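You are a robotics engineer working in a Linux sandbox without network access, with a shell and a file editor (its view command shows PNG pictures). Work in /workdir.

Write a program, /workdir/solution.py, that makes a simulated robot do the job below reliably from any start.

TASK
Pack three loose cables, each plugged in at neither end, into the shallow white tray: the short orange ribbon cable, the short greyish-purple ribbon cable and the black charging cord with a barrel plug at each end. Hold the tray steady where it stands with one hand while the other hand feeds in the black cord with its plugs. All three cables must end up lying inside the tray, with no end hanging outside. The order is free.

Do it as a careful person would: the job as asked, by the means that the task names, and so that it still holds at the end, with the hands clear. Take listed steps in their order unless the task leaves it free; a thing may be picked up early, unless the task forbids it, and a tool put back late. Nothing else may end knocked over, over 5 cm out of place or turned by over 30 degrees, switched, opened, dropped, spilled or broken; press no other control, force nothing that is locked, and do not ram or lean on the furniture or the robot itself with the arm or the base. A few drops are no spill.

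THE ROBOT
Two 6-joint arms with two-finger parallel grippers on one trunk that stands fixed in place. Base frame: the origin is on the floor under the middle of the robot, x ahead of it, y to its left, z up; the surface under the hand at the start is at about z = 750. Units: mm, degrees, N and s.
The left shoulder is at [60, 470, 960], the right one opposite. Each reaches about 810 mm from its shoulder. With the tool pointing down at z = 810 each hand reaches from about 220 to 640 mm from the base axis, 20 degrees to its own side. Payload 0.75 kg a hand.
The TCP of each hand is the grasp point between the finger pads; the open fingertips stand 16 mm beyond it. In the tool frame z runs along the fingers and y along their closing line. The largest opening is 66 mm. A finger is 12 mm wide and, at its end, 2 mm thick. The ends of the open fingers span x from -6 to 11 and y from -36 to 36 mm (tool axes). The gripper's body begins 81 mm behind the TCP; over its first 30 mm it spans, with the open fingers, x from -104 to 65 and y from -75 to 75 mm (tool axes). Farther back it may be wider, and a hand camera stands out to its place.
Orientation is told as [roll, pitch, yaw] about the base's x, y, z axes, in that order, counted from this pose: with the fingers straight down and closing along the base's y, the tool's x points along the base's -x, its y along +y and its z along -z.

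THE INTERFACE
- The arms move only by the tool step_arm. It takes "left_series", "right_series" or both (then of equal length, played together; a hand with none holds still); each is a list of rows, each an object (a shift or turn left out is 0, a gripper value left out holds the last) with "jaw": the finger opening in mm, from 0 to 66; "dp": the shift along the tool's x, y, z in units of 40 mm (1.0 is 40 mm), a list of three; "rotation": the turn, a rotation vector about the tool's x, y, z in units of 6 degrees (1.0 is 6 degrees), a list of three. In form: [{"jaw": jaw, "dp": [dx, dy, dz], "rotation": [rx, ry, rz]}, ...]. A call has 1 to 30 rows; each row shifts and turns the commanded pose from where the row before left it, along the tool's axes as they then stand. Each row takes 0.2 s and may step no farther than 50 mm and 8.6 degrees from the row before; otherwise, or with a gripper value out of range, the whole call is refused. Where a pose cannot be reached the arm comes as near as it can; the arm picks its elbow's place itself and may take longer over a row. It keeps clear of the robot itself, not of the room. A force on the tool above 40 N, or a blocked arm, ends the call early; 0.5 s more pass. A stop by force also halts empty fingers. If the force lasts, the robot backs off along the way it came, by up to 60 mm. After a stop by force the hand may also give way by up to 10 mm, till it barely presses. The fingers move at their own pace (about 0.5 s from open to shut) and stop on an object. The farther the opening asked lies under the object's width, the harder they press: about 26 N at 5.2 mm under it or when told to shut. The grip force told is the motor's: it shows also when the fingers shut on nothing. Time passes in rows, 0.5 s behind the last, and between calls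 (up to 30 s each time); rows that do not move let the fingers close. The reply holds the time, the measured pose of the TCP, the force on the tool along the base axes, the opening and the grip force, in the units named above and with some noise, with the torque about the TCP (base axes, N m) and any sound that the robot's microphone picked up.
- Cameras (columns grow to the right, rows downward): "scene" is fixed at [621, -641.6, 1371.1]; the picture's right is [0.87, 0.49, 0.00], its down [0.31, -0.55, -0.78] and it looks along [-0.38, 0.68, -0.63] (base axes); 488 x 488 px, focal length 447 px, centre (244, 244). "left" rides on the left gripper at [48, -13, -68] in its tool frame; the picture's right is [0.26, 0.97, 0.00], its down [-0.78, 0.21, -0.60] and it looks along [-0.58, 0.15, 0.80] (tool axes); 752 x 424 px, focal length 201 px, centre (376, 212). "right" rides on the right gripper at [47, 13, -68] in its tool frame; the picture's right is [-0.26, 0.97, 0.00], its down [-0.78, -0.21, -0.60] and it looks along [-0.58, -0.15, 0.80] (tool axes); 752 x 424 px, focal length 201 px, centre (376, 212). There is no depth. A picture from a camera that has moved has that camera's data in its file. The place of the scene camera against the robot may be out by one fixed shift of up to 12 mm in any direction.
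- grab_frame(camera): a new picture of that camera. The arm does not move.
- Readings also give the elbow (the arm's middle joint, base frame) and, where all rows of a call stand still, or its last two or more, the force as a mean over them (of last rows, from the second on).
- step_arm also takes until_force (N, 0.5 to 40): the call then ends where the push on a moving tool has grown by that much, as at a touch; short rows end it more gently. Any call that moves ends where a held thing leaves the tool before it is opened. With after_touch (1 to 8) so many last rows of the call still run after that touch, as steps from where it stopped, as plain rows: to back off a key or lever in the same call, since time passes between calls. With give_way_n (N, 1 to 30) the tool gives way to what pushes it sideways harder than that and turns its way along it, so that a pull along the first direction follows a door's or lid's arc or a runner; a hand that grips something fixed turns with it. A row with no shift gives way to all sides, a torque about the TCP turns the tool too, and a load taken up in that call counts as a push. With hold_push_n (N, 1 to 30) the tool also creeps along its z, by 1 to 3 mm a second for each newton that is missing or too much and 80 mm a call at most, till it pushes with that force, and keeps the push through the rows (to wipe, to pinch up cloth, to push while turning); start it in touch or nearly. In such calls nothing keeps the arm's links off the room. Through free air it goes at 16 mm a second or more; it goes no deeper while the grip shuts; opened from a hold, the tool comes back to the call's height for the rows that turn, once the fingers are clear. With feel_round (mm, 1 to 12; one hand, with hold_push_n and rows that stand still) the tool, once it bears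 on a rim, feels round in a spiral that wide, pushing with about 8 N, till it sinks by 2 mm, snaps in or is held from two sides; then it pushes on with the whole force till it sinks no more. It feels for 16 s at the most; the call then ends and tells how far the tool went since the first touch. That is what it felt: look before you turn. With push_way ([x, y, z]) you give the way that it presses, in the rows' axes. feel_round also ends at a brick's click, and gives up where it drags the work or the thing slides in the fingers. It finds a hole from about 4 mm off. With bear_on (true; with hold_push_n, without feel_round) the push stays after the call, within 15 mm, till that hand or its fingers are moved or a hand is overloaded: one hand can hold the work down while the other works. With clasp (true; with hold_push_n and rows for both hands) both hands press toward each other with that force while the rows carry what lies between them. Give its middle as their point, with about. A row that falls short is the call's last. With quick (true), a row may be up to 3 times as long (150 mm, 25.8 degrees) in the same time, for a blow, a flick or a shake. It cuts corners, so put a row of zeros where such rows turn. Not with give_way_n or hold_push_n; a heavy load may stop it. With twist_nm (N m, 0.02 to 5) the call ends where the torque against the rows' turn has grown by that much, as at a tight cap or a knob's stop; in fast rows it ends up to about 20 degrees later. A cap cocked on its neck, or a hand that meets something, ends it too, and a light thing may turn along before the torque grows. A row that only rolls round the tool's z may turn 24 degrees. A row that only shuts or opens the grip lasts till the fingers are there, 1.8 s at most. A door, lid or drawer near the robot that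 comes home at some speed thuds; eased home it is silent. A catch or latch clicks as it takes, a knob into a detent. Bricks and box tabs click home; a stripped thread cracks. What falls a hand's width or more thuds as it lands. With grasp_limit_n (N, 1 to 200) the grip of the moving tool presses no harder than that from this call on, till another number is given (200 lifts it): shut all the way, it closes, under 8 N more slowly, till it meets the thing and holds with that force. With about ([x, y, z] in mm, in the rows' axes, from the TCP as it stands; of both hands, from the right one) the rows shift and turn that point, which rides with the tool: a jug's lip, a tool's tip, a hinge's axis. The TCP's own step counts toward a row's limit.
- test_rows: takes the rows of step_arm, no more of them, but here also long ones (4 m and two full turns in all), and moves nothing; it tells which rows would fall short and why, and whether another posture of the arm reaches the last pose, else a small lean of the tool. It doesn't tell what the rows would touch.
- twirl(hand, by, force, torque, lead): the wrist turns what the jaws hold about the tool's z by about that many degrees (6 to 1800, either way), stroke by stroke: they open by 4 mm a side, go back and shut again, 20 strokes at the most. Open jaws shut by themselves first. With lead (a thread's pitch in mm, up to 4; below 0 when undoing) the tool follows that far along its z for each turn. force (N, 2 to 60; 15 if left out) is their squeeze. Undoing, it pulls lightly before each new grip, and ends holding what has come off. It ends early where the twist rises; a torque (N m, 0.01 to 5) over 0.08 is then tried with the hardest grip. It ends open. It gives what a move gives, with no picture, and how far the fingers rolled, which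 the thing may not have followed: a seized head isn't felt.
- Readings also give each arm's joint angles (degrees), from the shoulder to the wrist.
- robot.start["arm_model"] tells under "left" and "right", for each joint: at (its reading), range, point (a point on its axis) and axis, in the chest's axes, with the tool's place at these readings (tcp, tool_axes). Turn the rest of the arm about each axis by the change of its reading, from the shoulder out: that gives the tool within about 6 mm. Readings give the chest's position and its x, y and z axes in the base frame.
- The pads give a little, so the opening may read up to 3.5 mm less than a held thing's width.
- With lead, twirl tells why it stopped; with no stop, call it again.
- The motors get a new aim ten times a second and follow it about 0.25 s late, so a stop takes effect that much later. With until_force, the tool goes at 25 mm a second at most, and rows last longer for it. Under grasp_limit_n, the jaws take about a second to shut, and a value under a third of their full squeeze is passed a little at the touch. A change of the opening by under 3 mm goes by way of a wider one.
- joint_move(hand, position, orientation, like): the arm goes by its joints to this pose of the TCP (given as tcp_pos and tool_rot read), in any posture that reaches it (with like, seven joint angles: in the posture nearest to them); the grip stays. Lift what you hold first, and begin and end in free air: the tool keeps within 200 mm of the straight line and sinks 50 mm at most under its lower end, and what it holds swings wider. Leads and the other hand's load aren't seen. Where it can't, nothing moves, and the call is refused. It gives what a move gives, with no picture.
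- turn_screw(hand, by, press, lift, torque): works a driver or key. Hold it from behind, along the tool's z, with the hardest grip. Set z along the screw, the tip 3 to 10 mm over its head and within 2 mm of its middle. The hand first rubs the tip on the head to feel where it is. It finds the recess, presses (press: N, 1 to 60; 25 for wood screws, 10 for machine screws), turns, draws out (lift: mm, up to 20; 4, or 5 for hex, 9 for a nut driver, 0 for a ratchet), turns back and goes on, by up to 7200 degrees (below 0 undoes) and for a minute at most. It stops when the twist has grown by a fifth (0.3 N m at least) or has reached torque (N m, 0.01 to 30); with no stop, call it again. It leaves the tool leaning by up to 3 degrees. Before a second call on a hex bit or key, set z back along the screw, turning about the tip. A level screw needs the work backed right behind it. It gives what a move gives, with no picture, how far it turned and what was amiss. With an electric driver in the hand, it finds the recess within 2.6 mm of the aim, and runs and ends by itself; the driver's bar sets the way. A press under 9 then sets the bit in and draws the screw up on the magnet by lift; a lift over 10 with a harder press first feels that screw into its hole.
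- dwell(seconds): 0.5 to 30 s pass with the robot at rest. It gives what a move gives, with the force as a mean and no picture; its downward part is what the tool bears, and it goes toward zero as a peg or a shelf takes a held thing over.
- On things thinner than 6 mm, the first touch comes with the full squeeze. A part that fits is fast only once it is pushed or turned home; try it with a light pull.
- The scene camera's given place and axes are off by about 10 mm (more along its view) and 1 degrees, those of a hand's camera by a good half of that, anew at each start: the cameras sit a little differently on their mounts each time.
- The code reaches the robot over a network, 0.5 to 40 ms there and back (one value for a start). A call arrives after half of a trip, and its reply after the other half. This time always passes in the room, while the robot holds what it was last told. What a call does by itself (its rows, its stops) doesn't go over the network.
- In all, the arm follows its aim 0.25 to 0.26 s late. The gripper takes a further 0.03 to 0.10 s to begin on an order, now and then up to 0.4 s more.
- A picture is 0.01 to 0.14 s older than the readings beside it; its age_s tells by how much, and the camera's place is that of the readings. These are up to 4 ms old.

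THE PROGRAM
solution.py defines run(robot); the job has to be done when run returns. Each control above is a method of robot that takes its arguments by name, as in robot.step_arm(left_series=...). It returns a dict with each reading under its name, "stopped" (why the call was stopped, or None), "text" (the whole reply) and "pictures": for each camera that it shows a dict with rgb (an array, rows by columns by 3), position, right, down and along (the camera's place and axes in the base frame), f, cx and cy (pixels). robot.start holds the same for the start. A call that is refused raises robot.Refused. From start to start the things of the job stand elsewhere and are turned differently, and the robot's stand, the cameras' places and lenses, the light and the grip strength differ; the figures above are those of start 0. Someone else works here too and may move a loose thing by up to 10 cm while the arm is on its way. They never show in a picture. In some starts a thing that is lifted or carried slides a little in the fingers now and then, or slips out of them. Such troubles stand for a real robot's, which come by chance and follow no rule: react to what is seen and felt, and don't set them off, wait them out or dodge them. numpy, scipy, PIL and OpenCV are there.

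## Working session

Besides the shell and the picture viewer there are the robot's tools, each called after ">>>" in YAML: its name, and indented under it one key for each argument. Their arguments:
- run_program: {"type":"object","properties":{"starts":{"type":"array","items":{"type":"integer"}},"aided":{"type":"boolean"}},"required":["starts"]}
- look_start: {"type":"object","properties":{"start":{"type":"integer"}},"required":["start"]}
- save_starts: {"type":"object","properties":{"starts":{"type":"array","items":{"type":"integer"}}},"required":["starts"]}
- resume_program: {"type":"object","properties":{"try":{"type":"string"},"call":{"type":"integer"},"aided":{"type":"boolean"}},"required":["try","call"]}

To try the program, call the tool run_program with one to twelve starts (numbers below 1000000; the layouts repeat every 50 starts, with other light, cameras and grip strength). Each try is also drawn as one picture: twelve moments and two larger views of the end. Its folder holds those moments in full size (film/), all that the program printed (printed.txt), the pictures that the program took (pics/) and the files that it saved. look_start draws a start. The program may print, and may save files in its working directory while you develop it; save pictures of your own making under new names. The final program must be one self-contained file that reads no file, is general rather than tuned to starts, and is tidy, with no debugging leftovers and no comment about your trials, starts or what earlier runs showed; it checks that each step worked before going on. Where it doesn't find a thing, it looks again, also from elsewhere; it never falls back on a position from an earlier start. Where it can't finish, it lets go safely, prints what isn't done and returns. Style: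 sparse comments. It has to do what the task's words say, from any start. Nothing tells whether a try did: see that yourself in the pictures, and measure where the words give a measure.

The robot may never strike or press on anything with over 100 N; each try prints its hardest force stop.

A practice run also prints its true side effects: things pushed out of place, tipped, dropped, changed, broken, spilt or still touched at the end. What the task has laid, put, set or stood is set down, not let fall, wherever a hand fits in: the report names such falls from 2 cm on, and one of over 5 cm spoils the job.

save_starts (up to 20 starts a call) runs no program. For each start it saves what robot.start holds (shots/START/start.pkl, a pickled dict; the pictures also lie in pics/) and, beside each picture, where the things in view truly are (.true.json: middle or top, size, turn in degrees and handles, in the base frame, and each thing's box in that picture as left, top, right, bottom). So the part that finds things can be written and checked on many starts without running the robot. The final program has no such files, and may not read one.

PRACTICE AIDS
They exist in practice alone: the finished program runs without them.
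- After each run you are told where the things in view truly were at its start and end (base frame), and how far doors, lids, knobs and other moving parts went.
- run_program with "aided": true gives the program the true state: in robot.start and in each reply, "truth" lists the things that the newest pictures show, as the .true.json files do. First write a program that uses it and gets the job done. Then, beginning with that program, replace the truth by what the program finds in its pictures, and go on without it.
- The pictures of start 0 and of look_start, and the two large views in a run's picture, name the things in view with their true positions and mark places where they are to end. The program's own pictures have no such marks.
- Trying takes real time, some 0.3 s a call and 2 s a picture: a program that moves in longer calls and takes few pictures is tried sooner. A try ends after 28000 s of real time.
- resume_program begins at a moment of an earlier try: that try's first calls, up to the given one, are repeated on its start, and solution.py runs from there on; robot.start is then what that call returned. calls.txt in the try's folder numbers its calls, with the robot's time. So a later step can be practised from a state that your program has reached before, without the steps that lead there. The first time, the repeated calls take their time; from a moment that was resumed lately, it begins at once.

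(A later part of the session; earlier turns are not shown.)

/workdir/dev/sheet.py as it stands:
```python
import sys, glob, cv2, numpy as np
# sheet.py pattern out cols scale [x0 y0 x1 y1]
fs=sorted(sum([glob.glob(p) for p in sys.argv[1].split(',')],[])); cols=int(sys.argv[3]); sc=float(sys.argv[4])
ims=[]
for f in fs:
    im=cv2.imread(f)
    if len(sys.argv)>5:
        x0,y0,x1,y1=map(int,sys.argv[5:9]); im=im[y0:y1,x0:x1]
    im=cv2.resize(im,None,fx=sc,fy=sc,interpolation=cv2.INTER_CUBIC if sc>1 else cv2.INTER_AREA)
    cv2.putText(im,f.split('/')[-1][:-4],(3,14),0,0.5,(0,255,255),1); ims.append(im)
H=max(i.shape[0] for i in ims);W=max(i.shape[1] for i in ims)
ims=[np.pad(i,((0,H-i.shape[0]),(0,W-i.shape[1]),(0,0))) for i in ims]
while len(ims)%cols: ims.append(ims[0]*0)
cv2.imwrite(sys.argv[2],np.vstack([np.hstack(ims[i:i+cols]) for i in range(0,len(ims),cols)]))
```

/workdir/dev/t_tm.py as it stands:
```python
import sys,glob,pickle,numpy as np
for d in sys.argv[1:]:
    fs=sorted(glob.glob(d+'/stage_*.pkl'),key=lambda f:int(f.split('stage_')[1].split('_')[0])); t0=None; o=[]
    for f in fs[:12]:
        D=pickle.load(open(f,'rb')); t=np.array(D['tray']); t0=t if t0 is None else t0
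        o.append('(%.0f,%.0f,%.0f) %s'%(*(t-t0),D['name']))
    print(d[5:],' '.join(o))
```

```bash
cd /workdir; cat src/58_scene.py src/60_carry.py src/65_hold.py
```

```text
class Cable:
    def __init__(self, name, kind, length, bend, least):
        self.name, self.kind, self.length, self.bend, self.least = name, kind, length, bend, least
        self.points, self.sure = None, None


def with_ends(points, reach):
    """The points, carried on straight and level beyond both ends."""
    t = np.arange(STRIDE, reach + 1, STRIDE)[:, None]
    k = min(3, len(points) - 1)
    first, last = (p[0] + t * way(heading(p[0] - p[k])) for p in (points, points[::-1]))
    return np.vstack([first[::-1], points, last])


def about(points, margin):
    """A few points that cover these and a margin round them."""
    picks = points[np.linspace(0, len(points) - 1, 7).astype(int)]
    return np.vstack([at_height(p, TABLE + 8) + margin * way(np.arange(4) * 90.0 + 25 * i)
                      for i, p in enumerate(picks)])


def unsure_ends(points, views, region):
    """The places just beyond a trace's ends that lie off the region or don't show well in two views."""
    ends = with_ends(points, 20)[[0, -1]]
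    shares = np.array([np.nan_to_num(v.sample(v.free.astype(np.float32), ends + 5 * UP)) * sharpness(v, ends)
                       for v in views] + [(0, 0)])
    off = ((ends < region.min(0) - 55) | (ends > region.max(0) + 55))[:, :2].any(1)
    return ends[off | (np.sort(shares, 0)[-2] < 0.07)]


def is_at_fingertips(cable, views):
    counts = []
    for view in views:
        column, row = view.project(view.tool[0]).astype(int)
        counts.append((view.masked(cable.kind(view))[row - 45:row + 25, column - 50:column + 50] > 0.5).sum())
    return np.median(counts) > 120


class Scene:
    """What is known of the tray and the cables, and the looking that renews it."""

    def __init__(self, rig):
        self.rig = rig
        self.cord = Cable('the black cord', darkness, 430, 32, 390)
        self.orange = Cable('the orange ribbon', orangeness, 140, 40, 90)
        self.purple = Cable('the purple ribbon', purpleness, 140, 40, 70)
        self.cables = [self.cord, self.orange, self.purple]
        self.ground = Grid((120, -700), (680, 900), 4.0)
        self.tray, self.wood = None, None
        self.holding = False

    def take_stock(self, views):
        self.tray = find_tray(views)
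        for y in (150, 350, -100):
            self.tray = self.tray or find_tray(self.look(ring((350, y), 150)))
        if self.tray is None:
            raise Trouble('the tray is not in sight')
        wood = plain(grounds(views, self.ground, self.tray)[0], self.ground)
        self.wood = self.ground.step * (ndimage.distance_transform_edt(wood) - ndimage.distance_transform_edt(~wood)) + 6
        rough = [self.trace(cable, views, np.array([(230, -480, 0), (580, 520, 0)]), 2.0) for cable in self.cables]
        for cable, (points, whole) in zip(self.cables, rough):
            if not whole:
                self.find(cable, points)

    def room_at(self, points):
        """How far points lie within the bare part of the table."""
        cells = self.ground.cells(points)
        return ndimage.map_coordinates(self.wood, [cells[..., 1], cells[..., 0]], order=1, cval=-99)

    def look(self, points):
        rig = self.rig
        arm = rig.left if self.holding or points[:, 1].mean() > -10 else rig.right
        if not self.holding:
            rig.park(rig.other(arm))
        return watch(rig, arm, points)

    def see_tray(self, also=np.zeros((0, 3))):
        views = []
        for radius in (90, 200, 260):
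            views += self.look(np.vstack([ring(self.tray.centre, radius), also]))
            tray = fit_rim(views, self.tray) or find_tray(views)
            if tray:
                self.tray = tray
                return views
        raise Trouble('the tray is not in sight')

    def field(self, cable, views, region, step=1.5):
        return Field(views, cable.kind, region.min(0) - 60, region.max(0) + 60, self.tray, step, 81 / step)

    def trace(self, cable, views, region, step=1.5, share=1.0, level=0.25):
        """The likeliest piece of a cable, and whether it was noted: as lying in the tray, or as seen from end to end.

        On the bare table, a share of its least length will do.
        """
        field = self.field(cable, views, region, step)
        found = [p for score, p in traces(field, 1.1 * cable.length, cable.bend, level)
                 if score > 12 * level and self.room_at(p).max() > -70]
        if not found:
            return None, False
        points = bridged(field, found, 1.1 * cable.length, level)
        length, least = len(points) * STRIDE, cable.least * (share if np.median(self.room_at(points)) > 0 else 1)
        whole = length >= least and (share < 0.6 or not len(unsure_ends(points, views, region)))
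        if whole or (self.tray.outside(points).max() < -2 and length > 0.35 * cable.least):
            cable.points, cable.sure, whole = points, field.at(points), True
        return points, whole

    def find(self, cable, *guesses):
        """Looks for a cable near each of these sets of points, then farther off, then all over the table."""
        places = [about(near, margin) for margin in (25, 120) for near in guesses if near is not None]
        places += [ring((340, y), 150) for y in (150, -130, 430, -400, 680)]
        for region in places:
            views = self.see_tray() if self.tray.outside(region).max() < 25 else self.look(region)
            for share in (1.0, 0.8, 0.55):
                points, whole = self.trace(cable, views, region, share=share)
                if whole:
                    return
                if cable is not self.cord and is_at_fingertips(cable, views):
                    raise Stuck('%s hangs on the fingers' % cable.name)
                if points is None or len(points) * STRIDE < 0.3 * cable.least or share < 0.6:
                    break
                radius = np.clip(0.5 * (cable.length - len(points) * STRIDE), 55, 130)
                ends = unsure_ends(points, views, region)
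                rings = [ring(end, radius) for end in (ends if len(ends) else points[[0, -1]])]
                for place in rings if np.ptp(rings, axis=0).max() > 130 else [np.vstack(rings)]:
                    views += self.look(place)
                region = np.vstack([region] + rings)
        raise Trouble('%s is not in sight' % cable.name)

    def is_in(self, cable):
        return self.tray.outside(cable.points).max() < -2

    def others(self, cable):
        return np.vstack([with_ends(c.points, 8 if c is self.cord else 20) for c in self.cables if c is not cable])

    def is_unchanged(self, view, cable=None, points=None):
        """Whether one picture agrees with where the tray, and these points of a cable, were last seen."""
        top = view.rgb.max(2)
        coloured = view.masked((top - view.rgb.min(2) > 0.36 * top) & (top > 55))
        for side in self.tray.sides(-9, Tray.RIM).reshape(4, -1, 3):
            found = view.sample(coloured, side)
            found = found[np.isfinite(found) & (sharpness(view, side) > 0.02)]
            if len(found) > 12 and found.mean() > 0.7:
                return False
        if cable is None:
            return True
        view.outline(self.tray)
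        found = view.sample(view.masked(cv2.dilate(cable.kind(view), disc(7))), points)
        found = found[np.isfinite(found)]
        return len(found) < 4 or found.mean() > 0.3

    def stray(self, cable, views, region, ceiling):
        """The longest run of a cable that is outside the tray, on its rim or above the ceiling."""
        field, tray = self.field(cable, views, region), self.tray
        best = (0.9, None)
        where = (field.depth > -3) | (field.levels > ceiling)[:, None, None]
        for _, points in traces(field, 1.1 * cable.length, cable.bend, count=5, where=where):
            depth, sure = tray.outside(points), field.at(points)
            loose = len(points) * STRIDE > 0.3 * cable.length and np.median(self.room_at(points)) > 5
            if depth.min() > 2 and not loose:
                continue
            excess = np.maximum(depth + 3, points[:, 2] - ceiling)
            runs, count = ndimage.label(ndimage.binary_closing(np.pad(excess > 0, 2), [1, 1, 1])[2:-2])
            for run in (np.flatnonzero(runs == k + 1) for k in range(count)):
                score = ((sure[run] - 0.33).clip(0) * np.where(depth[run] > -3, 1, 0.35)).sum()
                if score > best[0]:
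                    best = (score, Stray(cable, points, sure, excess, run[0], run[-1]))
        return best[1]


Stray = namedtuple('Stray', 'cable points sure excess first last')


def glide(marks):
    """Points and headings in small steps through marks of (point, heading)."""
    marks = np.array([np.r_[p, h] for p, h in marks])
    steps = [marks[:1]]
    for a, b in zip(marks[:-1], marks[1:]):
        n = int(max(norm(b[:3] - a[:3]) / 22, abs(b[3] - a[3]) / 18)) + 1
        steps.append(a + np.linspace(0, 1, n + 1)[1:, None] * (b - a))
    steps = np.vstack(steps)
    return steps[:, :3], steps[:, 3]


class Carry:
    """A way to pinch a cable at the first mark and take it along the others."""

    def __init__(self, rig, arm, tray, marks):
        self.rig, self.arm = rig, arm
        self.points, headings = glide(marks)
        plans = [rig.plan(arm, self.points, headings + flip, JAW, tray) + (headings + flip,) for flip in (0, 180)]
        self.cost, self.leans, self.yaws = min(plans, key=lambda plan: plan[0])

    def pose(self, i):
        """The fingertips' pose, raised by as much as a leaning finger's corner dips."""
        R = leaning(self.leans[i], self.yaws[i])
        return self.points[i] + UP * max(3 * R[2, 0], -8 * R[2, 0]), R

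    def hover(self, jaw):
        p, R = self.pose(0)
        over = p - R[:, 2] * max(35, (Tray.RIM + 35 - p[2]) / -R[2, 2])
        self.rig.travel(self.arm, self.rig.joints(self.arm, over, R), jaw=jaw, wait=1)

    def approach(self):
        rig, arm = self.rig, self.arm
        p, R = self.pose(0)
        rig.slide(arm, p - 14 * R[:, 2])
        rig.settle(arm)
        rig.slide(arm, p - 2.5 * R[:, 2], speed=5, free=False)
        rig.sink(arm, p[2])

    def pinch(self, least):
        self.rig.jaws(self.arm, 0, wait=1, grasp_limit_n=15)
        if not least <= self.arm.width < 12:
            raise Trouble('the fingers have missed their grip')

    def take(self, steps):
        self.arm.bias = np.zeros(6)
        path = [self.rig.joints(self.arm, *self.pose(i)) for i in steps]
        self.rig.play({self.arm: path}, 14.0, free=False)

    def set_down(self, z):
        self.rig.sink(self.arm, z + self.pose(-1)[0][2] - self.points[-1][2])


def easiest(options, make, tries=10, enough=4.0):
    """The best carry among options of (cost, ...), trying the cheapest first."""
    best, total = None, np.inf
    options = sorted(options, key=lambda option: option[0])
    for i, option in enumerate(options[:6 * tries]):
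        if option[0] >= total or (best is not None and (i >= tries or best.cost < enough)):
            break
        carry = make(*option[1:])
        if option[0] + carry.cost < total:
            best, total = carry, option[0] + carry.cost
    return best


def hold_poses(tray):
    """Poses that hold the rim, as (cost, point, axes, pinches): a pinch along a wall, or fingers laid across it."""
    poses = []
    for normal in np.vstack([np.eye(2), -np.eye(2)]):
        along = np.array([-normal[1], normal[0]])
        half, out = abs(along @ tray.HALF), tray.yaw + heading(normal)
        for t in np.linspace(-half + 28, half - 28, int(half / 14)):
            place = tray.world(normal * (tray.HALF - tray.WALL / 2) + t * along, tray.RIM)
            for tilt in range(-55, 56, 5):
                for yaw in (out + 90, out - 90):
                    R = leaning(tilt * way(out + 90)[:2], yaw)
                    poses.append((0.0, place - UP * (9 - max(3 * R[2, 0], -8 * R[2, 0])), R, True))
        for t in (-half + 14, -half + 30, 0, half - 30, half - 14):
            place = tray.world(normal * tray.HALF + t * along, tray.RIM)
            for swing in range(-45, 46, 15):
                for tilt in (42, 48, 54):
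                    R = leaning(tilt * way(out + swing)[:2], out + swing + 180)
                    R = R if R[2, 0] < 0 else R * [-1, -1, 1]
                    if t * swing >= 0:
                        poses.append((2.0 + (swing / 60) ** 2, place - R @ [11.5, 0, -12], R, False))
        corner = tray.world((normal + along) * (tray.HALF - 0.3 * tray.ROUND), tray.RIM)
        for swing in range(-15, 106, 15):
            for tilt in (48, 54, 58):
                R = leaning(tilt * way(out + swing)[:2], out + swing + 180)
                R = R if R[2, 0] < 0 else R * [-1, -1, 1]
                poses.append((2.5 + ((swing - 45) / 60) ** 2, corner - R @ [10, 0, -7], R, False))
    return poses


def best_holds(rig, tray, cable, doubt):
    """Hold poses for the right hand, in the order of the room that they leave the left hand and a loose cable."""
    poses = hold_poses(tray)
    base, p, R, pinches = map(np.array, zip(*poses))
    q, cost = rig.awkwardness(rig.right, p, R, 10, (np.full((1, 3), 9e3), np.zeros(1)))
    wrists = p[:, None] - R[:, None, :, 2] * np.array([0, 50, 100])[:, None]
    near = cKDTree(cable[:, :2]).query(wrists[..., :2])[0].min(1)
    cost = base + 0.7 * cost + 6 * np.maximum(0, 1 - near / 80) + [doubt(point) for point in p]
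    ring = tray.world([(0, 0), (0, 0), (35, 18), (35, -18), (-35, 18), (-35, -18)], TABLE + 8)
    leans, yaws = LEANS[::5], np.arange(0, 360, 60)
    turns = leaning(np.tile(leans, (len(yaws), 1)), np.repeat(yaws, len(leans)))
    points, turns = np.repeat(ring, len(turns), 0), np.tile(turns, (len(ring), 1, 1))
    holds = []
    for i in np.argsort(cost):
        if np.isinf(cost[i]) or (holds and cost[i] > min(h[0] for h in holds)):
            break
        room = rig.awkwardness(rig.left, points, turns, 12, rig.obstacle(rig.left, q[i]))[1]
        room = (room.reshape(-1, len(leans)) + (norm(leans) / 35) ** 2).min(1).clip(max=6).mean()
        holds.append((cost[i] + room, p[i], R[i], pinches[i]))
    return [h[1:] for h in sorted(holds, key=lambda h: h[0])]
```

```bash
cd /workdir; cat src/70_job.py src/90_run.py dev/dump.py
```

```text
FLOOR = TABLE + 2
CARRY = TABLE + 44


def pinch_spots(points, sure, others):
    """Each point's heading, and the cost of doubt and of other strands that the fingers would meet there."""
    n = np.arange(len(points))
    headings = heading(points[np.minimum(n + 2, n[-1])] - points[np.maximum(n - 2, 0)])
    costs = 8 * (0.55 - ndimage.minimum_filter1d(sure, 3)).clip(0)
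    for strands, price in ((points, 0.7), (others, 2.5)):
        d = strands - points[:, None]
        along, across = (np.abs((d * way(headings + a)[:, None]).sum(-1)) for a in (0, 90))
        met = np.clip((13 - along) / 4, 0, 1) * np.clip((JAW / 2 + 9 - across) / 4, 0, 1) * (d[..., 2] > -16)
        if strands is points:
            met = met * (np.abs(n[:, None] - n) > 4)
        costs += price * met.max(1, initial=0)
    return headings, costs


def plug_of(points):
    """Where to pinch the plug at the first point, and its heading."""
    k = min(5, len(points) - 1)
    return (points[k // 2] + points[(k + 1) // 2]) / 2, heading(points[0] - points[k])


def dragged(points, path):
    """Where a limp cord lies after its nearer end has been led along a path."""
    chain = resample(min(points, points[::-1], key=lambda p: norm(p[0] - path[0])), 12)
    for head in resample(path, 12):
        chain[0] = head
        for a, b in zip(chain[:-1], chain[1:]):
            b += unit(a - b) * max(0, norm(a - b) - 12)
    return chain


class Job:
    def __init__(self, robot):
        self.rig = Rig(robot)
        self.scene = Scene(self.rig)
        self.left, self.right = self.rig.arms
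        self.misses, self.last_hand, self.flattened, self.views = [], None, 0, []

    def level_under(self, point):
        """How deep the fingertips go to pinch a cable at this point."""
        depth = self.scene.tray.outside(point)
        return at_height(point, max(FLOOR if depth < 0 else TABLE, point[2] - 8))

    def doubt(self, point):
        """Keeps the fingers from trying again where they have failed."""
        return 3.0 * sum(norm((point - miss)[:2]) < 9 for miss in self.misses)

    def carry(self, arm, marks):
        return Carry(self.rig, arm, self.scene.tray, marks)

    def lift(self, arm, point, h, place, spin, height):
        """A carry that lifts a point of a cable with heading h to this height, turns it and lowers it to a place."""
        p = self.level_under(point)
        return self.carry(arm, [(p, h), (at_height(p, height), h), (at_height(place, height), h + spin),
                                (place, h + spin)])

    def grasp(self, carry, cable, points):
        if carry is None:
            raise Trouble('there is no way to take hold of %s' % cable.name)
        carry.hover(JAW)
        near = points[norm((points - carry.points[0])[:, :2]) < 22]
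        if not self.scene.is_unchanged(self.rig.snap(carry.arm), cable, near):
            raise Trouble('something has been moved')
        self.misses.append(carry.points[0])
        carry.approach()
        carry.pinch(0.8 if cable is self.scene.cord else -1)
        self.last_hand = carry.arm

    def move(self, carry, cable, points):
        """Takes a cable along a carry and sets it down; the hand ends open and clear."""
        self.grasp(carry, cable, points)
        carry.take(range(1, len(carry.points)))
        carry.set_down(self.level_under(at_height(carry.points[-1], TABLE))[2] + 5)
        self.rig.let_go(carry.arm)
        self.misses.pop()

    def attempt(self, step, *arguments):
        """Runs a step; where it goes wrong, sets down what is held and frees the hands."""
        try:
            return step(*arguments)
        except Trouble as trouble:
            print('Setback:', trouble)
            self.free_hands()

    def shift(self, step, cable, *arguments):
        """Attempts a step that moves a cable, then looks where that has got to."""
        self.last_hand = None
        expected = self.attempt(step, *arguments)
        if expected is None:
            if self.last_hand is not None:
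                expected = np.vstack([cable.points, self.last_hand.pose()[0]])
            self.scene.see_tray()
        self.locate(cable, expected, cable.points)

    def locate(self, cable, *guesses):
        for _ in range(3):
            try:
                return self.scene.find(cable, *guesses)
            except Stuck as stuck:
                print('Setback:', stuck)
                self.attempt(self.wipe_off)
                guesses = [ring(self.scene.tray.centre, 40)]
        raise Trouble('%s does not come off the fingers' % cable.name)

    def wipe_off(self):
        """Leaves in the tray what hangs on the left hand's fingers."""
        tray = self.scene.tray
        carry = self.carry(self.left, [(tray.world((x, 0), FLOOR + 2), tray.yaw + 90) for x in (0, 25, -25, 0)])
        carry.hover(None)
        carry.approach()
        self.rig.jaws(self.left, 30)
        carry.take(range(1, len(carry.points)))
        self.rig.let_go(self.left)

    def free_hands(self):
        for arm in self.rig.arms:
            if arm.pose()[0][2] < TABLE + 50 and not (arm is self.right and self.scene.holding):
                if 0.4 < arm.width < 11:
                    with suppress(Trouble):
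                        self.rig.sink(arm, FLOOR + 4)
                self.rig.let_go(arm)

    def hazard(self, line):
        """The cost of leading the fingers along a line near or beyond the edge of the bare table."""
        return 5 * (max(0, 1 - self.scene.room_at(line).min(initial=99) / 30)) ** 2

    def lanes(self):
        """Ways on bare table past the tray to its left, as (cost, corners)."""
        tray = self.scene.tray
        outline = tray.sides(2, TABLE)
        (near, right, _), (far, left, _) = outline.min(0), outline.max(0)
        lanes = []
        for gap in (20, 28, 36, 46):
            for x in (near - gap, far + gap):
                for end in (240, 270, 300, 330, 360):
                    corners = np.array([(x, right - 30, 0), (x, left + 20, 0), (end, left + 170, 0),
                                        (end, tray.centre[1] + 505, 0)]) + (TABLE + 12) * UP
                    cost = (self.hazard(resample(corners, 10)) + (46 - gap) / 15 + abs(end - x) / 150
                            + abs(end - 310) / 100 + max(0, 215 - x) / 10)
                    lanes.append((cost, corners))
        return sorted(lanes, key=lambda lane: lane[0])

    def drag(self, points, corners):
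        """The cost and the marks of leading the plug at the first point through corners."""
        p, h = plug_of(points)
        p = self.level_under(p)
        marks = [(p, h), (at_height(p, max(p[2], corners[0][2])), h)]
        for a, b in zip([marks[-1][0]] + list(corners[:-1]), corners):
            h += wrap(heading(b - a) - h)
            marks += [(a + (b - a) * min(0.9, 45 / norm(b - a)), h), (b, h)]
        line = resample(np.array([p for p, _ in marks[1:]]), 10)
        if self.scene.tray.outside(line[3:]).min(initial=99) < 14:
            return np.inf, marks
        return len(line) / 15 + self.hazard(line[6:]) + np.ptp([h for _, h in marks]) / 200 + self.doubt(p), marks

    def is_tangled(self, ribbon):
        if self.scene.is_in(ribbon):
            return False
        return cKDTree(self.scene.cord.points[:, :2]).query(with_ends(ribbon.points, 20)[:, :2])[0].min() < 8

    def untangle(self, ribbon):
        """The left hand pins the ribbon while the right one draws the cord clear of it."""
        scene, cord = self.scene, self.scene.cord.points
        headings, costs = pinch_spots(ribbon.points, ribbon.sure, scene.others(ribbon))
        room = cKDTree(cord[:, :2]).query(ribbon.points[:, :2])[0].clip(max=30)
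        options = [(costs[i] + self.doubt(p) + (30 - room[i]) / 20, [(self.level_under(p), headings[i])] * 2)
                   for i, p in list(enumerate(ribbon.points))[2:-2]]
        self.rig.park(self.right)
        self.grasp(easiest(options, lambda marks: self.carry(self.left, marks)), ribbon, ribbon.points)
        self.misses.pop()
        self.rig.jaws(self.left, 0, wait=0, grasp_limit_n=200)
        middle = ribbon.points.mean(0)
        options = [self.drag(points, [np.array([x, middle[1] - 530, TABLE + 10])])
                   for points in (cord, cord[::-1]) for x in (270, 320, 370)]
        carry = easiest(options, lambda marks: self.carry(self.right, marks))
        self.move(carry, scene.cord, cord)
        self.rig.let_go(self.left)
        return dragged(cord, carry.points)

    def stow(self, ribbon):
        """Lays a ribbon in the tray in the shape that it has."""
        tray, points = self.scene.tray, ribbon.points
        shape, others = with_ends(points, 22), self.scene.others(ribbon)
        headings, costs = pinch_spots(points, ribbon.sure, others)
        places = tray.world([(x, y) for x in range(-48, 49, 8) for y in range(-24, 25, 8)])
        taken = cKDTree(others[:, :2])
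        options = []
        for i in range(2, len(points) - 2, 2):
            hang = (norm(shape - points[i]).max() / 60) ** 2 + ((i - len(points) / 2) * STRIDE / 50) ** 2
            for spin in range(-150, 181, 30):
                laid = (shape - points[i]) @ turn(np.radians(spin) * UP).T + places[:, None]
                margin = -tray.outside(laid).max(1)
                crowd = np.maximum(0, 1 - taken.query(laid[..., :2])[0] / 20).mean(1)
                fit = np.maximum(0, (20 - margin) / 9) ** 2 + 4 * crowd - np.abs(tray.local(laid.mean(1))[:, 0]) / 50
                options.append((costs[i] + self.doubt(points[i]) + hang + fit.min() + abs(spin) / 300,
                                i, spin, places[fit.argmin()]))

        def make(i, spin, place):
            return self.lift(self.left, points[i], headings[i], at_height(place, FLOOR + 8), spin, CARRY)
        self.rig.park(self.right)
        self.move(easiest(options, make), ribbon, points)
        return ring(tray.centre, 40)

    def is_far(self, point):
        return norm((point - self.left.shoulder)[:2]) > 650

    def hand_over(self, ribbon):
        """The right hand lays a ribbon within the left hand's reach."""
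        points, others = ribbon.points, self.scene.others(ribbon)
        headings, costs = pinch_spots(points, ribbon.sure, others)
        options = []
        for spot in (np.array([x, y, TABLE + 10]) for x in (260, 300, 340, 380) for y in (-70, -30, 10)):
            room = min(self.scene.tray.outside(spot), norm((others - spot)[:, :2]).min())
            price = max(0, 80 - room) / 12 + abs(spot[0] - 330) / 80 + abs(spot[1]) / 80
            options += [(price + costs[i] + self.doubt(points[i]) + abs(i - len(points) / 2) / 8, i, spot)
                        for i in range(2, len(points) - 2, 2)]
        self.rig.park(self.left)
        carry = easiest(options, lambda i, spot: self.lift(self.right, points[i], headings[i], spot, 0, CARRY))
        self.move(carry, ribbon, points)
        return ring(carry.points[-1], 40)

    def fetch(self):
        """Drags the cord round the tray to the left hand's side; the right hand brings it within reach first."""
        cord, lanes = self.scene.cord, self.lanes()
        ends = (cord.points, cord.points[::-1])
        options = []
        for points in ends:
            for price, corners in [] if self.is_far(points[0]) else lanes[:12]:
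                skip = next((k for k in range(3) if corners[k][1] > points[0][1] - 40), 3)
                cost, marks = self.drag(points, corners[skip:])
                options.append((cost + price, marks))
        self.rig.park(self.right)
        carry = easiest(options, lambda marks: self.carry(self.left, marks), enough=9)
        if carry is None:
            entry = lanes[0][1][0]
            routes = [[np.array([x, min(entry[1] - 20, 0), TABLE + 10])] for x in (300, 350, 400)]
            routes += [[corners[0], corners[0] * [1, 0, 1] + [0, 30, 0]] for _, corners in lanes[:3] if entry[1] < 0]
            options = [(cost + abs(route[-1][0] - entry[0]) / 200, marks) for points in ends for route in routes
                       if not self.is_far(route[-1]) for cost, marks in [self.drag(points, route)]]
            self.rig.park(self.left)
            carry = easiest(options, lambda marks: self.carry(self.right, marks))
        self.move(carry, cord, cord.points)
        return dragged(cord.points, carry.points)

    def hold(self, stray):
        """The right hand pinches a wall of the tray, or bears on its rim where that is out of reach."""
        rig, arm = self.rig, self.right
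        rig.park(self.left)
        holds = best_holds(rig, self.scene.tray, stray.points[stray.first:stray.last + 1], self.doubt)
        if not holds:
            raise Trouble('the right hand does not reach the tray')
        p, R, pinches = holds[0]
        rig.travel(arm, rig.joints(arm, p + 50 * unit(UP - R[:, 2]), R), jaw=22 if pinches else 0, wait=1)
        if not self.scene.is_unchanged(rig.snap(arm)):
            raise Trouble('the tray has been moved')
        self.misses.append(p)
        rig.slide(arm, p + 18 * UP)
        rig.settle(arm)
        rig.slide(arm, p + (0 if pinches else 3) * UP, speed=5, free=False)
        if pinches:
            rig.sink(arm, p[2] + 1)
            rig.jaws(arm, 0, wait=4, grasp_limit_n=8)
            self.scene.holding = arm.width > 1
            rig.jaws(arm, 0, wait=0, grasp_limit_n=200)
        else:
            self.scene.holding = rig.descend(arm, p[2] - 8, 7) and arm.pose()[0][2] < p[2] + 6
        if not self.scene.holding:
            raise Trouble('the right hand has missed the rim')
        self.misses.pop()

    def unhold(self):
        if self.scene.holding:
            self.rig.let_go(self.right, JAW * (self.right.width > 0.8))
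            self.scene.holding = False

    def wind_in(self, cable, tail, loose):
        """Rolls the tail, which begins with its free end, into a loop in the tray."""
        tray = self.scene.tray
        p, h = plug_of(tail)
        p = self.level_under(p)
        line = heading(tray.centre - tail[-1 if not loose else 0])
        headings = np.unwrap(heading(tail[:-3] - tail[3:])[::-1], period=360)
        curl = wrap(headings[0] - line) + headings[-1] - headings[0]
        slack = 170 if loose else run_length(tail)[-1] - norm(tail[-1] - tray.centre) + 30
        wanted, radius = np.clip(np.degrees(slack / 28), 60, 400), np.clip(slack / 8, 12, 26)
        options = []
        for sense in (1, -1):
            for total in np.clip(wanted - sense * curl, 0, 325) * np.array([1, 0.88, 0.75, 0.6, 0.4]):
                for beyond in (70, 35, 0) if loose else (0,):
                    cost = abs(wanted - sense * curl - total) / 40 + loose * (70 - beyond) / 50
                    options.append((cost, sense, total, beyond))

        def make(sense, total, beyond):
            start = p + radius * way(h + sense * 90)
            marks = [(p, h), (at_height(p, CARRY), h)]
            if loose:
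                start = tray.centre + beyond * way(line)
< truncated lines 304-317 >
....max() - stray.excess) / 5
        costs += 4 * (self.scene.room_at(points) < 6) * (depth > 0)
        most = max(0, depth[stray.first:stray.last + 1].max())
        inset = np.maximum(tray.HALF - 30 - most / 2, 0)
        options = []
        for i in range(max(stray.first - 3, 1), min(stray.last + 4, len(points) - 1)):
            place = tray.world(np.clip(tray.local(points[i]), -inset, inset))
            for spin in (0,) if most < 30 else (-170, 170, -120, 120):
                options.append((costs[i] + self.doubt(points[i]) + (most >= 30) * (170 - abs(spin)) / 50,
                                i, spin, place))

        def make(i, spin, place):
            return self.lift(self.left, points[i], headings[i], at_height(place, FLOOR + 12), spin, CARRY - 6)
        self.move(easiest(options, make), stray.cable, points)

    def feed(self, stray):
        tray, points = self.scene.tray, stray.points
        ends = [(tail, tray.outside(tail[0])) for tail, free in
                ((points[:stray.last + 1], stray.first == 0), (points[stray.first:][::-1], stray.last == len(points) - 1))
                if free and len(tail) > 5]
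        if len(ends) == 2 and len(points) * STRIDE > 330:
            self.wind_in(stray.cable, min(ends, key=lambda end: end[1])[0][:60], True)
        elif ends and max(end[1] for end in ends) > 10:
            self.wind_in(stray.cable, max(ends, key=lambda end: end[1])[0], False)
        else:
            self.tuck_in(stray)
        return True

    def next_stray(self, known=None):
        """Looks at the tray, and at these points of a cable outside it, for what is still to be brought in."""
        scene = self.scene
        near = [] if known is None else known[norm(known - scene.tray.centre) < 330]
        also = about(near, 15) if len(near) else np.zeros((0, 3))
        self.views = views = scene.see_tray(also)
        region = np.vstack([ring(scene.tray.centre, 130), also])
        ceiling = Tray.RIM + (6 if self.flattened < 3 else 99)
        for _ in range(3):
            stray = next(filter(None, (scene.stray(cable, views, region, ceiling) for cable in scene.cables)), None)
            if stray is None:
                return None
            unsure = [end for end in unsure_ends(stray.points, views, region) if scene.tray.outside(end) > 20]
            if not unsure:
                break
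            views += scene.look(ring(unsure[0], 70))
            region = np.vstack([region, ring(unsure[0], 120)])
        self.flattened += scene.tray.outside(stray.points[stray.first:stray.last + 1]).max() < -3
        return stray

    def pack_ribbon(self, ribbon):
        scene = self.scene
        for _ in range(8):
            if scene.is_in(ribbon):
                return
            if self.is_far(ribbon.points.mean(0)):
                tangled = self.is_tangled(ribbon)
                self.shift(self.hand_over, ribbon, ribbon)
                if tangled:
                    self.locate(scene.cord, scene.cord.points)
            elif self.is_tangled(ribbon):
                self.shift(self.untangle, scene.cord, ribbon)
                self.locate(ribbon, ribbon.points)
            else:
                self.shift(self.stow, ribbon, ribbon)
        if not scene.is_in(ribbon):
            raise Trouble('%s is not in the tray' % ribbon.name)

    def fetch_cord(self):
        """Brings the cord to the left hand's side; gives what is to be fed in."""
        cord = self.scene.cord
        for _ in range(8):
            depth = self.scene.tray.outside(cord.points)
            if depth.min() < -3:
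                return self.next_stray(cord.points)
            if cord.points[:, 1].min() > self.scene.tray.centre[1]:
                return Stray(cord, cord.points, cord.sure, depth, 0, len(depth) - 1)
            self.shift(self.fetch, cord)
        raise Trouble('the black cord could not be brought to the tray')

    def hold_tray(self, stray):
        for _ in range(5):
            self.attempt(self.hold, stray)
            if self.scene.holding:
                return
            self.scene.see_tray()
        raise Trouble('the tray could not be held')

    def feed_cord(self, stray):
        """Brings in one stray after the other, till none is left or the left hand gets no further."""
        failures = 0
        for _ in range(12):
            failures = 0 if self.attempt(self.feed, stray) else failures + 1
            run = stray.points[stray.first:stray.last + 1]
            stray = self.next_stray(run if failures or len(run) > 70 else None)
            if stray is None or failures > 2:
                return

    def missing(self):
        """The cables that the last look does not show in the tray."""
        scene = self.scene
        region = ring(scene.tray.centre, 60)
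        shown = [scene.trace(c, self.views, region, level=0.25 if c is scene.cord else 0.16)[1] for c in scene.cables]
        return [c for c, seen in zip(scene.cables, shown) if not (seen and scene.is_in(c))]

    def work(self):
        """Does the job; gives the names of the cables that are not in the tray at the end."""
        scene, stray = self.scene, None
        scene.take_stock(survey(self.rig))
        for _ in range(4):
            if stray is None:
                for ribbon in (scene.purple, scene.orange):
                    self.attempt(self.pack_ribbon, ribbon)
                stray = self.attempt(self.fetch_cord)
            if stray is not None:
                self.hold_tray(stray)
                self.attempt(self.feed_cord, stray)
                self.unhold()
            stray = self.next_stray()
            undone = [stray.cable] if stray else self.missing()
            if not undone:
                break
            for cable in [] if stray else undone:
                self.attempt(self.locate, cable, cable.points)
        return [cable.name for cable in undone]


def run(robot):
    job = Job(robot)
    try:
        undone = job.work()
        print('Not wholly in the tray: ' + ', '.join(undone) if undone else 'All three cables lie in the tray.')
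    except (Trouble, robot.Refused) as trouble:
        print('The cables are not all packed:', trouble)
    finally:
        for step in (job.free_hands, job.unhold, lambda: job.rig.park(job.right), lambda: job.rig.park(job.left)):
            with suppress(Trouble, robot.Refused):
                step()


import pickle, time, re
CAP=1300
np.set_printoptions(precision=1, suppress=True, linewidth=200)
def dump(name, rig, views, **extra):
    out=[]
    for v in views:
        d={k:x for k,x in v.__dict__.items() if k in ('K','q','jaw','other_q','other_jaw','on_tool')}
        d['rgb']=v.rgb.astype(np.uint8); d['hand']=v.arm.hand; out.append(d)
    st=dict(rig.robot.start); st['pictures']={c:{k:x for k,x in p.items() if k!='rgb'} for c,p in st['pictures'].items()}
    pickle.dump(dict(start=st,views=out,cal=[(a.offset,a.mount) for a in rig.arms],**extra),open(name,'wb'))
def load(name):
    D=pickle.load(open(name,'rb'))
    class R: start=D['start']
    rig=Rig(R)
    for a,(o,m) in zip(rig.arms,D['cal']): a.offset,a.mount=o,m
    V=[]
    for d in D['views']:
        v=View.__new__(View); v.__dict__.update(d); v.rgb=v.rgb.astype(np.float32)
        v.arm=rig.left if d['hand']=='left' else rig.right; v.other=rig.other(v.arm)
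        v.place(v.arm.offset,v.arm.mount); v.mask_arms(); V.append(v)
    return rig,V,D
import os
def quick_start(robot):
    n=int(os.getcwd().split('start')[-1].split('_')[0]); f=f'/workdir/cal/{n}.pkl'
    rig=Rig(robot)
    if not os.path.exists(f): dump(f,rig,survey(rig))
    r2,V,D=load(f)
    for a,(o,m) in zip(rig.arms,D['cal']): a.offset,a.mount=o,m
    return n,rig,V[:16]
def mosaic(V,g,z=753):
    st=0;W=0
    for v in V:
        f=np.dstack([v.flatten(v.masked(v.rgb[...,k]),g,z) for k in range(3)])
        d=g.points(z)-v.eye; w=((-d[...,2]/norm(d))**6/norm(d)**2*np.isfinite(f[...,0]))**3
        st=st+np.nan_to_num(f)*w[...,None];W=W+w
    return np.ascontiguousarray((st/(W[...,None]+1e-40))[:,:,::-1].astype(np.uint8))
COUNT=[0]
def show(V,c,r,paths=(),tray=None,text='',marks=None,z=756):
    g=Grid(np.array(c[:2])-r,np.array(c[:2])+r,r/200); im=mosaic(V,g,z)
    def px(p): x,y=g.cells(p); return int(round(399-y)),int(round(399-x))
    im=np.ascontiguousarray(im[:400,:400].transpose(1,0,2)[::-1,::-1])
    if tray is not None:
        for p in tray.sides(-2.5,750): cv2.circle(im,px(p),0,(255,0,255),-1)
    for P,col in zip(paths,((0,255,0),(255,255,0),(0,0,255))):
        if P is None: continue
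        for p in P[::2]: cv2.circle(im,px(p),1,col,-1)
        for p in P[::10]: cv2.putText(im,'%d'%(p[2]-750),(px(p)[0]+5,px(p)[1]),0,0.4,(0,255,255),1)
    if marks is not None:
        for p,h in zip(*marks): cv2.arrowedLine(im,px(p),px(p+8*way(h)),(255,0,0),1,tipLength=0.3)
    cv2.putText(im,text,(3,392),0,0.45,(255,255,255),1)
    cv2.imwrite('m%02d.png'%COUNT[0],im); COUNT[0]+=1
_send=Rig.send
def _logged(self,rows,**o):
    ok=False
    try:
        _send(self,rows,**o); ok=True
    finally:
      with open('moves.txt','a') as f:
        for a in rows:
            p=a.pose()[0]; g=a.goal()[0]
            print(LAST.get('calls'),a.hand[0],len(rows[a]),'goal',g,'err',p-g,'F',a.force,'w',a.width,o or '','' if ok else 'STOP',file=f)
Rig.send=_logged
LAST={'calls':0,'clock':0}
class Counted:
    def __init__(s,r): s.r=r; s.start=r.start; s.Refused=r.Refused
    def __getattr__(s,k):
        def f(**a):
            LAST['calls']+=1; r=getattr(s.r,k)(**a); LAST['clock']=r.get('clock',LAST['clock'])
            odd=[l for l in r.get('text','').split('\n') if l.strip() and not re.match(r'(clock|left_|right_|chest|sound|\w+ joints allow)',l)]
            if odd and k!='grab_frame' and not r.get('stopped'): log('TEXT',' | '.join(odd)[:300])
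            if re.search(r'sound[^\n]*(thud|click|crack)',r.get('text','')): log('SOUND',re.search(r'sound[^\n]*',r['text']).group(0)[:200])
            if LAST['clock']>CAP and not LAST.get('capped'): LAST['capped']=1; log('CAP'); raise RuntimeError('dev cap')
            if 'truth' in r: LAST['truth']=r['truth']
            return r
        return f
import glob
def stage(job,name,stray=None):
    sc=job.scene
    st=dict(job.rig.robot.start); st['pictures']={c:{k:x for k,x in p.items() if k!='rgb'} for c,p in st['pictures'].items()}
    D=dict(start=st,arms=[a.__dict__ for a in job.rig.arms],tray=(*sc.tray.centre[:2],sc.tray.yaw),wood=sc.wood,holding=sc.holding,
        cables=[(c.points,c.sure) for c in sc.cables],clock=LAST['clock'],calls=LAST['calls'],name=name,
        stray=stray and (sc.cables.index(stray.cable),)+tuple(stray[1:]))
    pickle.dump(D,open('stage_%d_%s.pkl'%(LAST['calls'],name),'wb'))
def restore(job,D):
    sc=job.scene
    for a,d in zip(job.rig.arms,D['arms']): a.__dict__.update(d)
    sc.tray,sc.wood,sc.holding=Tray(*D['tray']),D['wood'],D['holding']
    for c,(p,s) in zip(sc.cables,D['cables']): c.points,c.sure=p,s
    return D['stray'] and Stray(sc.cables[D['stray'][0]],*D['stray'][1:])
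def hooks():
    _field=Scene.field
    def field(self,cable,views,region,step=1.5):
        LAST['V'],LAST['region']=views,region
        return _field(self,cable,views,region,step)
    Scene.field=field
    def pic(sc,P,text,close=False):
        R=LAST['region']; c=(R.min(0)+R.max(0))/2; r=(R.max(0)-R.min(0))[:2].max()/2+30
        if close and (P is None or norm(P-sc.tray.centre).max()<125): c,r=sc.tray.centre,125
        if len(LAST['V'])<16: dump('v%02d.pkl'%COUNT[0],sc.rig,LAST['V'],c=at_height(c,750),r=r,region=R,tray=(*sc.tray.centre[:2],sc.tray.yaw))
        show(LAST['V'],c,r,[P],sc.tray,'%d '%LAST['calls']+text)
    _trace=Scene.trace
    def trace(self,cable,views,region,step=1.5,share=1.0,level=0.25):
        P,w=_trace(self,cable,views,region,step,share,level)
        if not w: log('m%02d'%COUNT[0],'NOT WHOLE',cable.name[4:10],None if P is None else len(P)*4)
        if (step<2 and views is not LAST['job'].views) or not w: pic(self,P,'%s %s %s'%(cable.name[4:10],None if P is None else len(P)*4,w))
        return P,w
    Scene.trace=trace
    _next=Job.next_stray
    def nxt(self,*a):
        s=_next(self,*a)
        t='no stray' if s is None else '%s %d..%d/%d e%.0f'%(s.cable.name[4:10],s.first,s.last,len(s.points),s.excess[s.first:s.last+1].max())
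        log('m%02d'%COUNT[0],t,'tray',self.scene.tray.centre[:2],'%.0f'%self.scene.tray.yaw); pic(self.scene,None if s is None else s.points,t,True); return s
    Job.next_stray=nxt
    _grasp=Job.grasp
    def grasp(self,carry,cable,*a):
        if carry is not None: log(LAST['step'],cable.name[4:10],carry.arm.hand[0],'cost %.1f'%carry.cost,carry.points[0],carry.points[-1][:2],'yaw %.0f %+.0f'%(carry.yaws[0],carry.yaws[-1]-carry.yaws[0]),carry.leans[0],carry.leans[-1])
        _grasp(self,carry,cable,*a); log('   w',carry.arm.width,'z %.1f'%(carry.arm.pose()[0][2]-carry.pose(0)[0][2]))
    Job.grasp=grasp
    def wrapped(name):
        f=getattr(Job,name)
        def g(self,*a):
            LAST['step']=name
            if name in ('feed','hold','fetch','stow','untangle'): stage(self,name,a[0] if name in ('feed','hold') else None)
            r=f(self,*a)
            if name=='hold': log('hold',self.right.pose()[0],'w',self.right.width,'lean %.0f'%np.degrees(np.arccos(-self.right.pose()[1][2,2])))
            return r
        setattr(Job,name,g)
    for name in ('feed','hold','fetch','stow','untangle','wind_in','tuck_in','wipe_off','hand_over'): wrapped(name)
_print=print
def log(*a):
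    with open('log.txt','a') as f: _print(LAST['calls'],'%.0fs'%LAST['clock'],*a,file=f)
def print(*a,**k):
    if not k and os.path.exists('moves.txt'): log(*a)
    _print(*a,**k)
_survey=survey; _run=run; _Job=Job
def run(robot):
    global survey, Job
    hooks(); robot=Counted(robot); n=int(os.getcwd().split('start')[-1].split('_')[0]); clock=robot.start.get('clock',0)
    if clock>1:
        for f in sorted(glob.glob('/workdir/runs/*_start%d/stage_*.pkl'%n)+glob.glob('/workdir/runs/*_start%d_*/stage_*.pkl'%n))[::-1]:
            D=pickle.load(open(f,'rb'))
            if abs(D['clock']-clock)<0.35: break
        else: raise RuntimeError('no stage at %s'%clock)
        now=robot.start; robot.start=D['start']; job=Job(robot); stray=restore(job,D); LAST['calls']=D['calls']
        for a in job.rig.arms: a.read(now)
        survey=lambda rig: None; job.scene.take_stock=lambda V: None; LAST['job']=job
        if D['name']=='feed':
            job.feed_cord(stray); job.unhold(); job.next_stray(); print([c.name for c in job.missing()]); job.rig.park(job.left); return
    else:
        job=Job(robot); LAST['job']=job; f=f'/workdir/cal/{n}.pkl'
        def survey(rig):
            if not os.path.exists(f):
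                V=_survey(rig); dump(f,rig,V); return V
            r2,V,D=load(f)
            for a,(o,m) in zip(rig.arms,D['cal']): a.offset,a.mount=o,m
            return V[-16:]
    Job=lambda robot: job
    _run(robot)
```

```bash
cd /workdir; sed -n 262,300p src/70_job.py; grep -v "TEXT stops" runs/017_start8/log.txt | tail -32; sed -n '/^31[2-9] /p;/^32[0-9] /p;/^33[0-9] /p' runs/017_start8/moves.txt
```

```text
        self.misses.append(p)
        rig.slide(arm, p + 18 * UP)
        rig.settle(arm)
        rig.slide(arm, p + (0 if pinches else 3) * UP, speed=5, free=False)
        if pinches:
            rig.sink(arm, p[2] + 1)
            rig.jaws(arm, 0, wait=4, grasp_limit_n=8)
            self.scene.holding = arm.width > 1
            rig.jaws(arm, 0, wait=0, grasp_limit_n=200)
        else:
            self.scene.holding = rig.descend(arm, p[2] - 8, 7) and arm.pose()[0][2] < p[2] + 6
        if not self.scene.holding:
            raise Trouble('the right hand has missed the rim')
        self.misses.pop()

    def unhold(self):
        if self.scene.holding:
            self.rig.let_go(self.right, JAW * (self.right.width > 0.8))
            self.scene.holding = False

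    def wind_in(self, cable, tail, loose):
        """Rolls the tail, which begins with its free end, into a loop in the tray."""
        tray = self.scene.tray
        p, h = plug_of(tail)
        p = self.level_under(p)
        line = heading(tray.centre - tail[-1 if not loose else 0])
        headings = np.unwrap(heading(tail[:-3] - tail[3:])[::-1], period=360)
        curl = wrap(headings[0] - line) + headings[-1] - headings[0]
        slack = 170 if loose else run_length(tail)[-1] - norm(tail[-1] - tray.centre) + 30
        wanted, radius = np.clip(np.degrees(slack / 28), 60, 400), np.clip(slack / 8, 12, 26)
        options = []
        for sense in (1, -1):
            for total in np.clip(wanted - sense * curl, 0, 325) * np.array([1, 0.88, 0.75, 0.6, 0.4]):
                for beyond in (70, 35, 0) if loose else (0,):
                    cost = abs(wanted - sense * curl - total) / 40 + loose * (70 - beyond) / 50
                    options.append((cost, sense, total, beyond))

        def make(sense, total, beyond):
            start = p + radius * way(h + sense * 90)
199 438s    w 5.7 z 1.2
220 483s m07 black  0..60/118 e182 tray [333.8 146.3] 127
220 483s wind_in black  l cost 4.3 [332.8 405.8 750. ] [328.8 122.7] yaw 270 +258 [0. 0.] [ 0. 28.]
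228 500s    w 5.7 z 1.0
245 536s m08 black  29..40/93 e12 tray [334.2 145.6] 127
245 536s tuck_in black  l cost 1.4 [257.5 192.6 770.8] [293.2 165.5] yaw 39 +0 [0. 7.] [0. 7.]
251 549s    w 1.8 z -0.7
267 579s m09 no stray tray [333.8 146.3] 127
280 613s m10 black  0..3/89 e8 tray [319.9 126.5] 119
287 636s hold [295.9  60.3 766.7] w 2.1 lean 55
287 636s tuck_in black  l cost 18.0 [362.4  61.  764.5] [345.1  91.8] yaw 353 +0 [14. 35.] [21. 21.]
295 648s    w 7.7 z 2.0
312 683s m11 orange 28..38/39 e13 tray [320.2 127.5] 120
312 683s tuck_in orange l cost 0.3 [317.4 120.7 780. ] [317.4 120.7] yaw 70 +0 [0. 7.] [0. 7.]
318 698s    w 0.0 z -0.2
322 702s Setback: stopped in row 1 (left hand): the force on the tool passed its limit at 40 N (the readings are from after the stop); the commanded pose is now the measured one
333 720s m12 black  0..5/38 e7 tray [323.6 131.9] 118
333 720s tuck_in black  l cost 14.3 [348.5  69.4 760. ] [337.2  90.1] yaw 313 +0 [-7. 42.] [ 0. 21.]
341 737s    w 5.2 z 2.1
360 778s m13 no stray tray [327.3 125.3] 119
374 818s m14 no stray tray [323.4 130. ] 132
374 818s m15 NOT WHOLE black  None
385 852s m16 NOT WHOLE black  None
397 877s m17 NOT WHOLE black  None
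406 904s m18 NOT WHOLE black  None
415 928s m19 NOT WHOLE black  None
424 954s m20 NOT WHOLE black  None
434 983s m21 NOT WHOLE black  None
443 1010s m22 NOT WHOLE black  None
443 1010s Setback: the black cord is not in sight
446 1027s Setback: the tray has been moved
479 1101s The cables are not all packed: the tray is not in sight
313 l 11 goal [317.4 124.9 815. ] err [0.6 0.3 0.8] F [-9.4 12.1  1.2] w 16.9  
315 l 4 goal [317.4 122.4 794.2] err [ 0.5 -0.9  1.8] F [ 2.8 -1.9  5.8] w 16.9  
316 l 5 goal [317.4 121.  782.8] err [ 0.5 -0.8  1.4] F [ 0.5 -2.2  5.6] w 16.9  
317 l 3 goal [317.4 121.  780.3] err [-0.2 -0.5  0.8] F [ 2.1 -3.2  6.1] w 16.9  
318 l 2 goal [317.4 121.  780.3] err [-0.3 -0.3 -0.1] F [ 3.5 -2.4  4.5] w 0.0 {'grasp_limit_n': 15} 
319 l 5 goal [317.4 120.7 764.3] err [ 0.7 -0.7  1.3] F [ 1.1 -0.1  5.9] w 0.0  
320 l 3 goal [317.4 120.7 761.8] err [ 0.9 -1.5  1.7] F [ 1.2 -0.8  5.5] w 0.0  
321 l 3 goal [317.4 120.7 759.3] err [ 0.4 -1.   3. ] F [-2.7  4.9  6.6] w 0.0  
322 l 3 goal [312.7 114.7 764.3] err [0. 0. 0.] F [-2.3 -3.1  3.3] w 0.0  STOP
323 l 2 goal [308.9 111.9 765. ] err [0. 0. 0.] F [-2.2  0.7  0.7] w 16.1  STOP
324 l 5 goal [308.9 112.4 780.9] err [ 0.4 -0.   1.4] F [ 2.5 -4.5 -9.4] w 13.2  
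325 l 5 goal [309.  115.4 818. ] err [-1.1  2.  -0.6] F [ 1.3 -2.2 -9. ] w 13.2  
326 l 11 goal [270.4 156.  859.5] err [-0.3  0.7 -0.9] F [  4.7 -13.   -5.6] w 1.0  
328 l 17 goal [337.6 134.3 873.4] err [-0.9  1.3  3.4] F [-13.9  14.3  -1.2] w 1.0  
330 l 12 goal [301.3 204.3 843.3] err [ 0.8 -0.4  1.4] F [10.9 -8.3 -5.7] w 1.0  
332 l 14 goal [377.  182.  843.5] err [-0.1  0.2  1.7] F [-15.1   8.5   0. ] w 1.0  
334 l 24 goal [342.4 106.1 805. ] err [-1.   0.4 -0.3] F [ 8.1 -6.6 -9.8] w 16.9  
336 l 6 goal [347.   78.7 774.8] err [-0.6  1.7  0.5] F [-6.1  8.8  7.4] w 16.9  
337 l 5 goal [348.2  71.  766.3] err [-1.3  0.8  0.7] F [-5.9  9.1  7.6] w 16.9  
338 l 3 goal [348.2  71.  763.8] err [ 0.4 -1.1  2.7] F [-5.1  6.8  8.2] w 16.9  
339 l 3 goal [348.2  71.  761.3] err [-0.8 -2.6  5.1] F [-8.5  7.1  9.1] w 16.8  
```

```bash
cd /workdir; python3 dev/t_tm.py runs/017*; python3 dev/sheet.py 'runs/017_start8/m0[6-9].png,runs/017_start8/m1*.png' v/s.png 4 1
```

```text
017_start10 (0,0,0) stow (0,-0,0) stow (-2,2,1) fetch (-2,2,1) fetch (-2,2,1) hold (-9,32,19) hold (-9,32,19) feed (-8,35,20) feed (-8,35,20) feed (-7,35,20) feed
017_start5 (0,0,0) stow (-25,-30,-7) stow (-26,-29,-7) untangle (-26,-29,-7) stow (-19,-38,-3) fetch (-19,-38,-3) fetch (-19,-38,-3) hold (-19,-38,-3) feed (-17,-35,-4) feed (-17,-35,-4) feed
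017_start6 (0,0,0) stow (0,-0,-0) stow (-0,-1,0) stow (1,0,0) fetch (1,0,0) fetch (1,0,0) hold (1,0,0) feed (1,2,0) feed (-0,2,1) feed (3,2,0) feed (3,1,-1) feed (3,1,-0) feed
017_start7 (0,0,0) stow (0,1,-0) untangle (0,1,-0) stow (-5,-1,0) stow (-6,-0,0) stow (-7,1,0) fetch (-7,1,0) fetch (-7,1,0) hold (-7,1,0) feed (-4,6,0) feed (-2,6,-2) feed (-2,4,-1) feed
017_start8 (0,0,0) stow (-0,-0,0) stow (0,-0,0) stow (0,-1,0) fetch (0,-1,0) fetch (0,-1,0) hold (0,-1,0) feed (2,-1,1) feed (2,-1,1) feed (-12,-21,-7) hold (-12,-21,-7) feed (-12,-19,-6) feed
017_start9 (0,0,0) stow (1,0,0) stow (1,-0,0) fetch (1,-0,0) fetch (1,-0,0) hold (1,-0,0) feed (0,4,1) feed (0,3,1) feed (0,3,1) feed (1,2,0) feed (1,2,1) feed (2,1,0) feed
```

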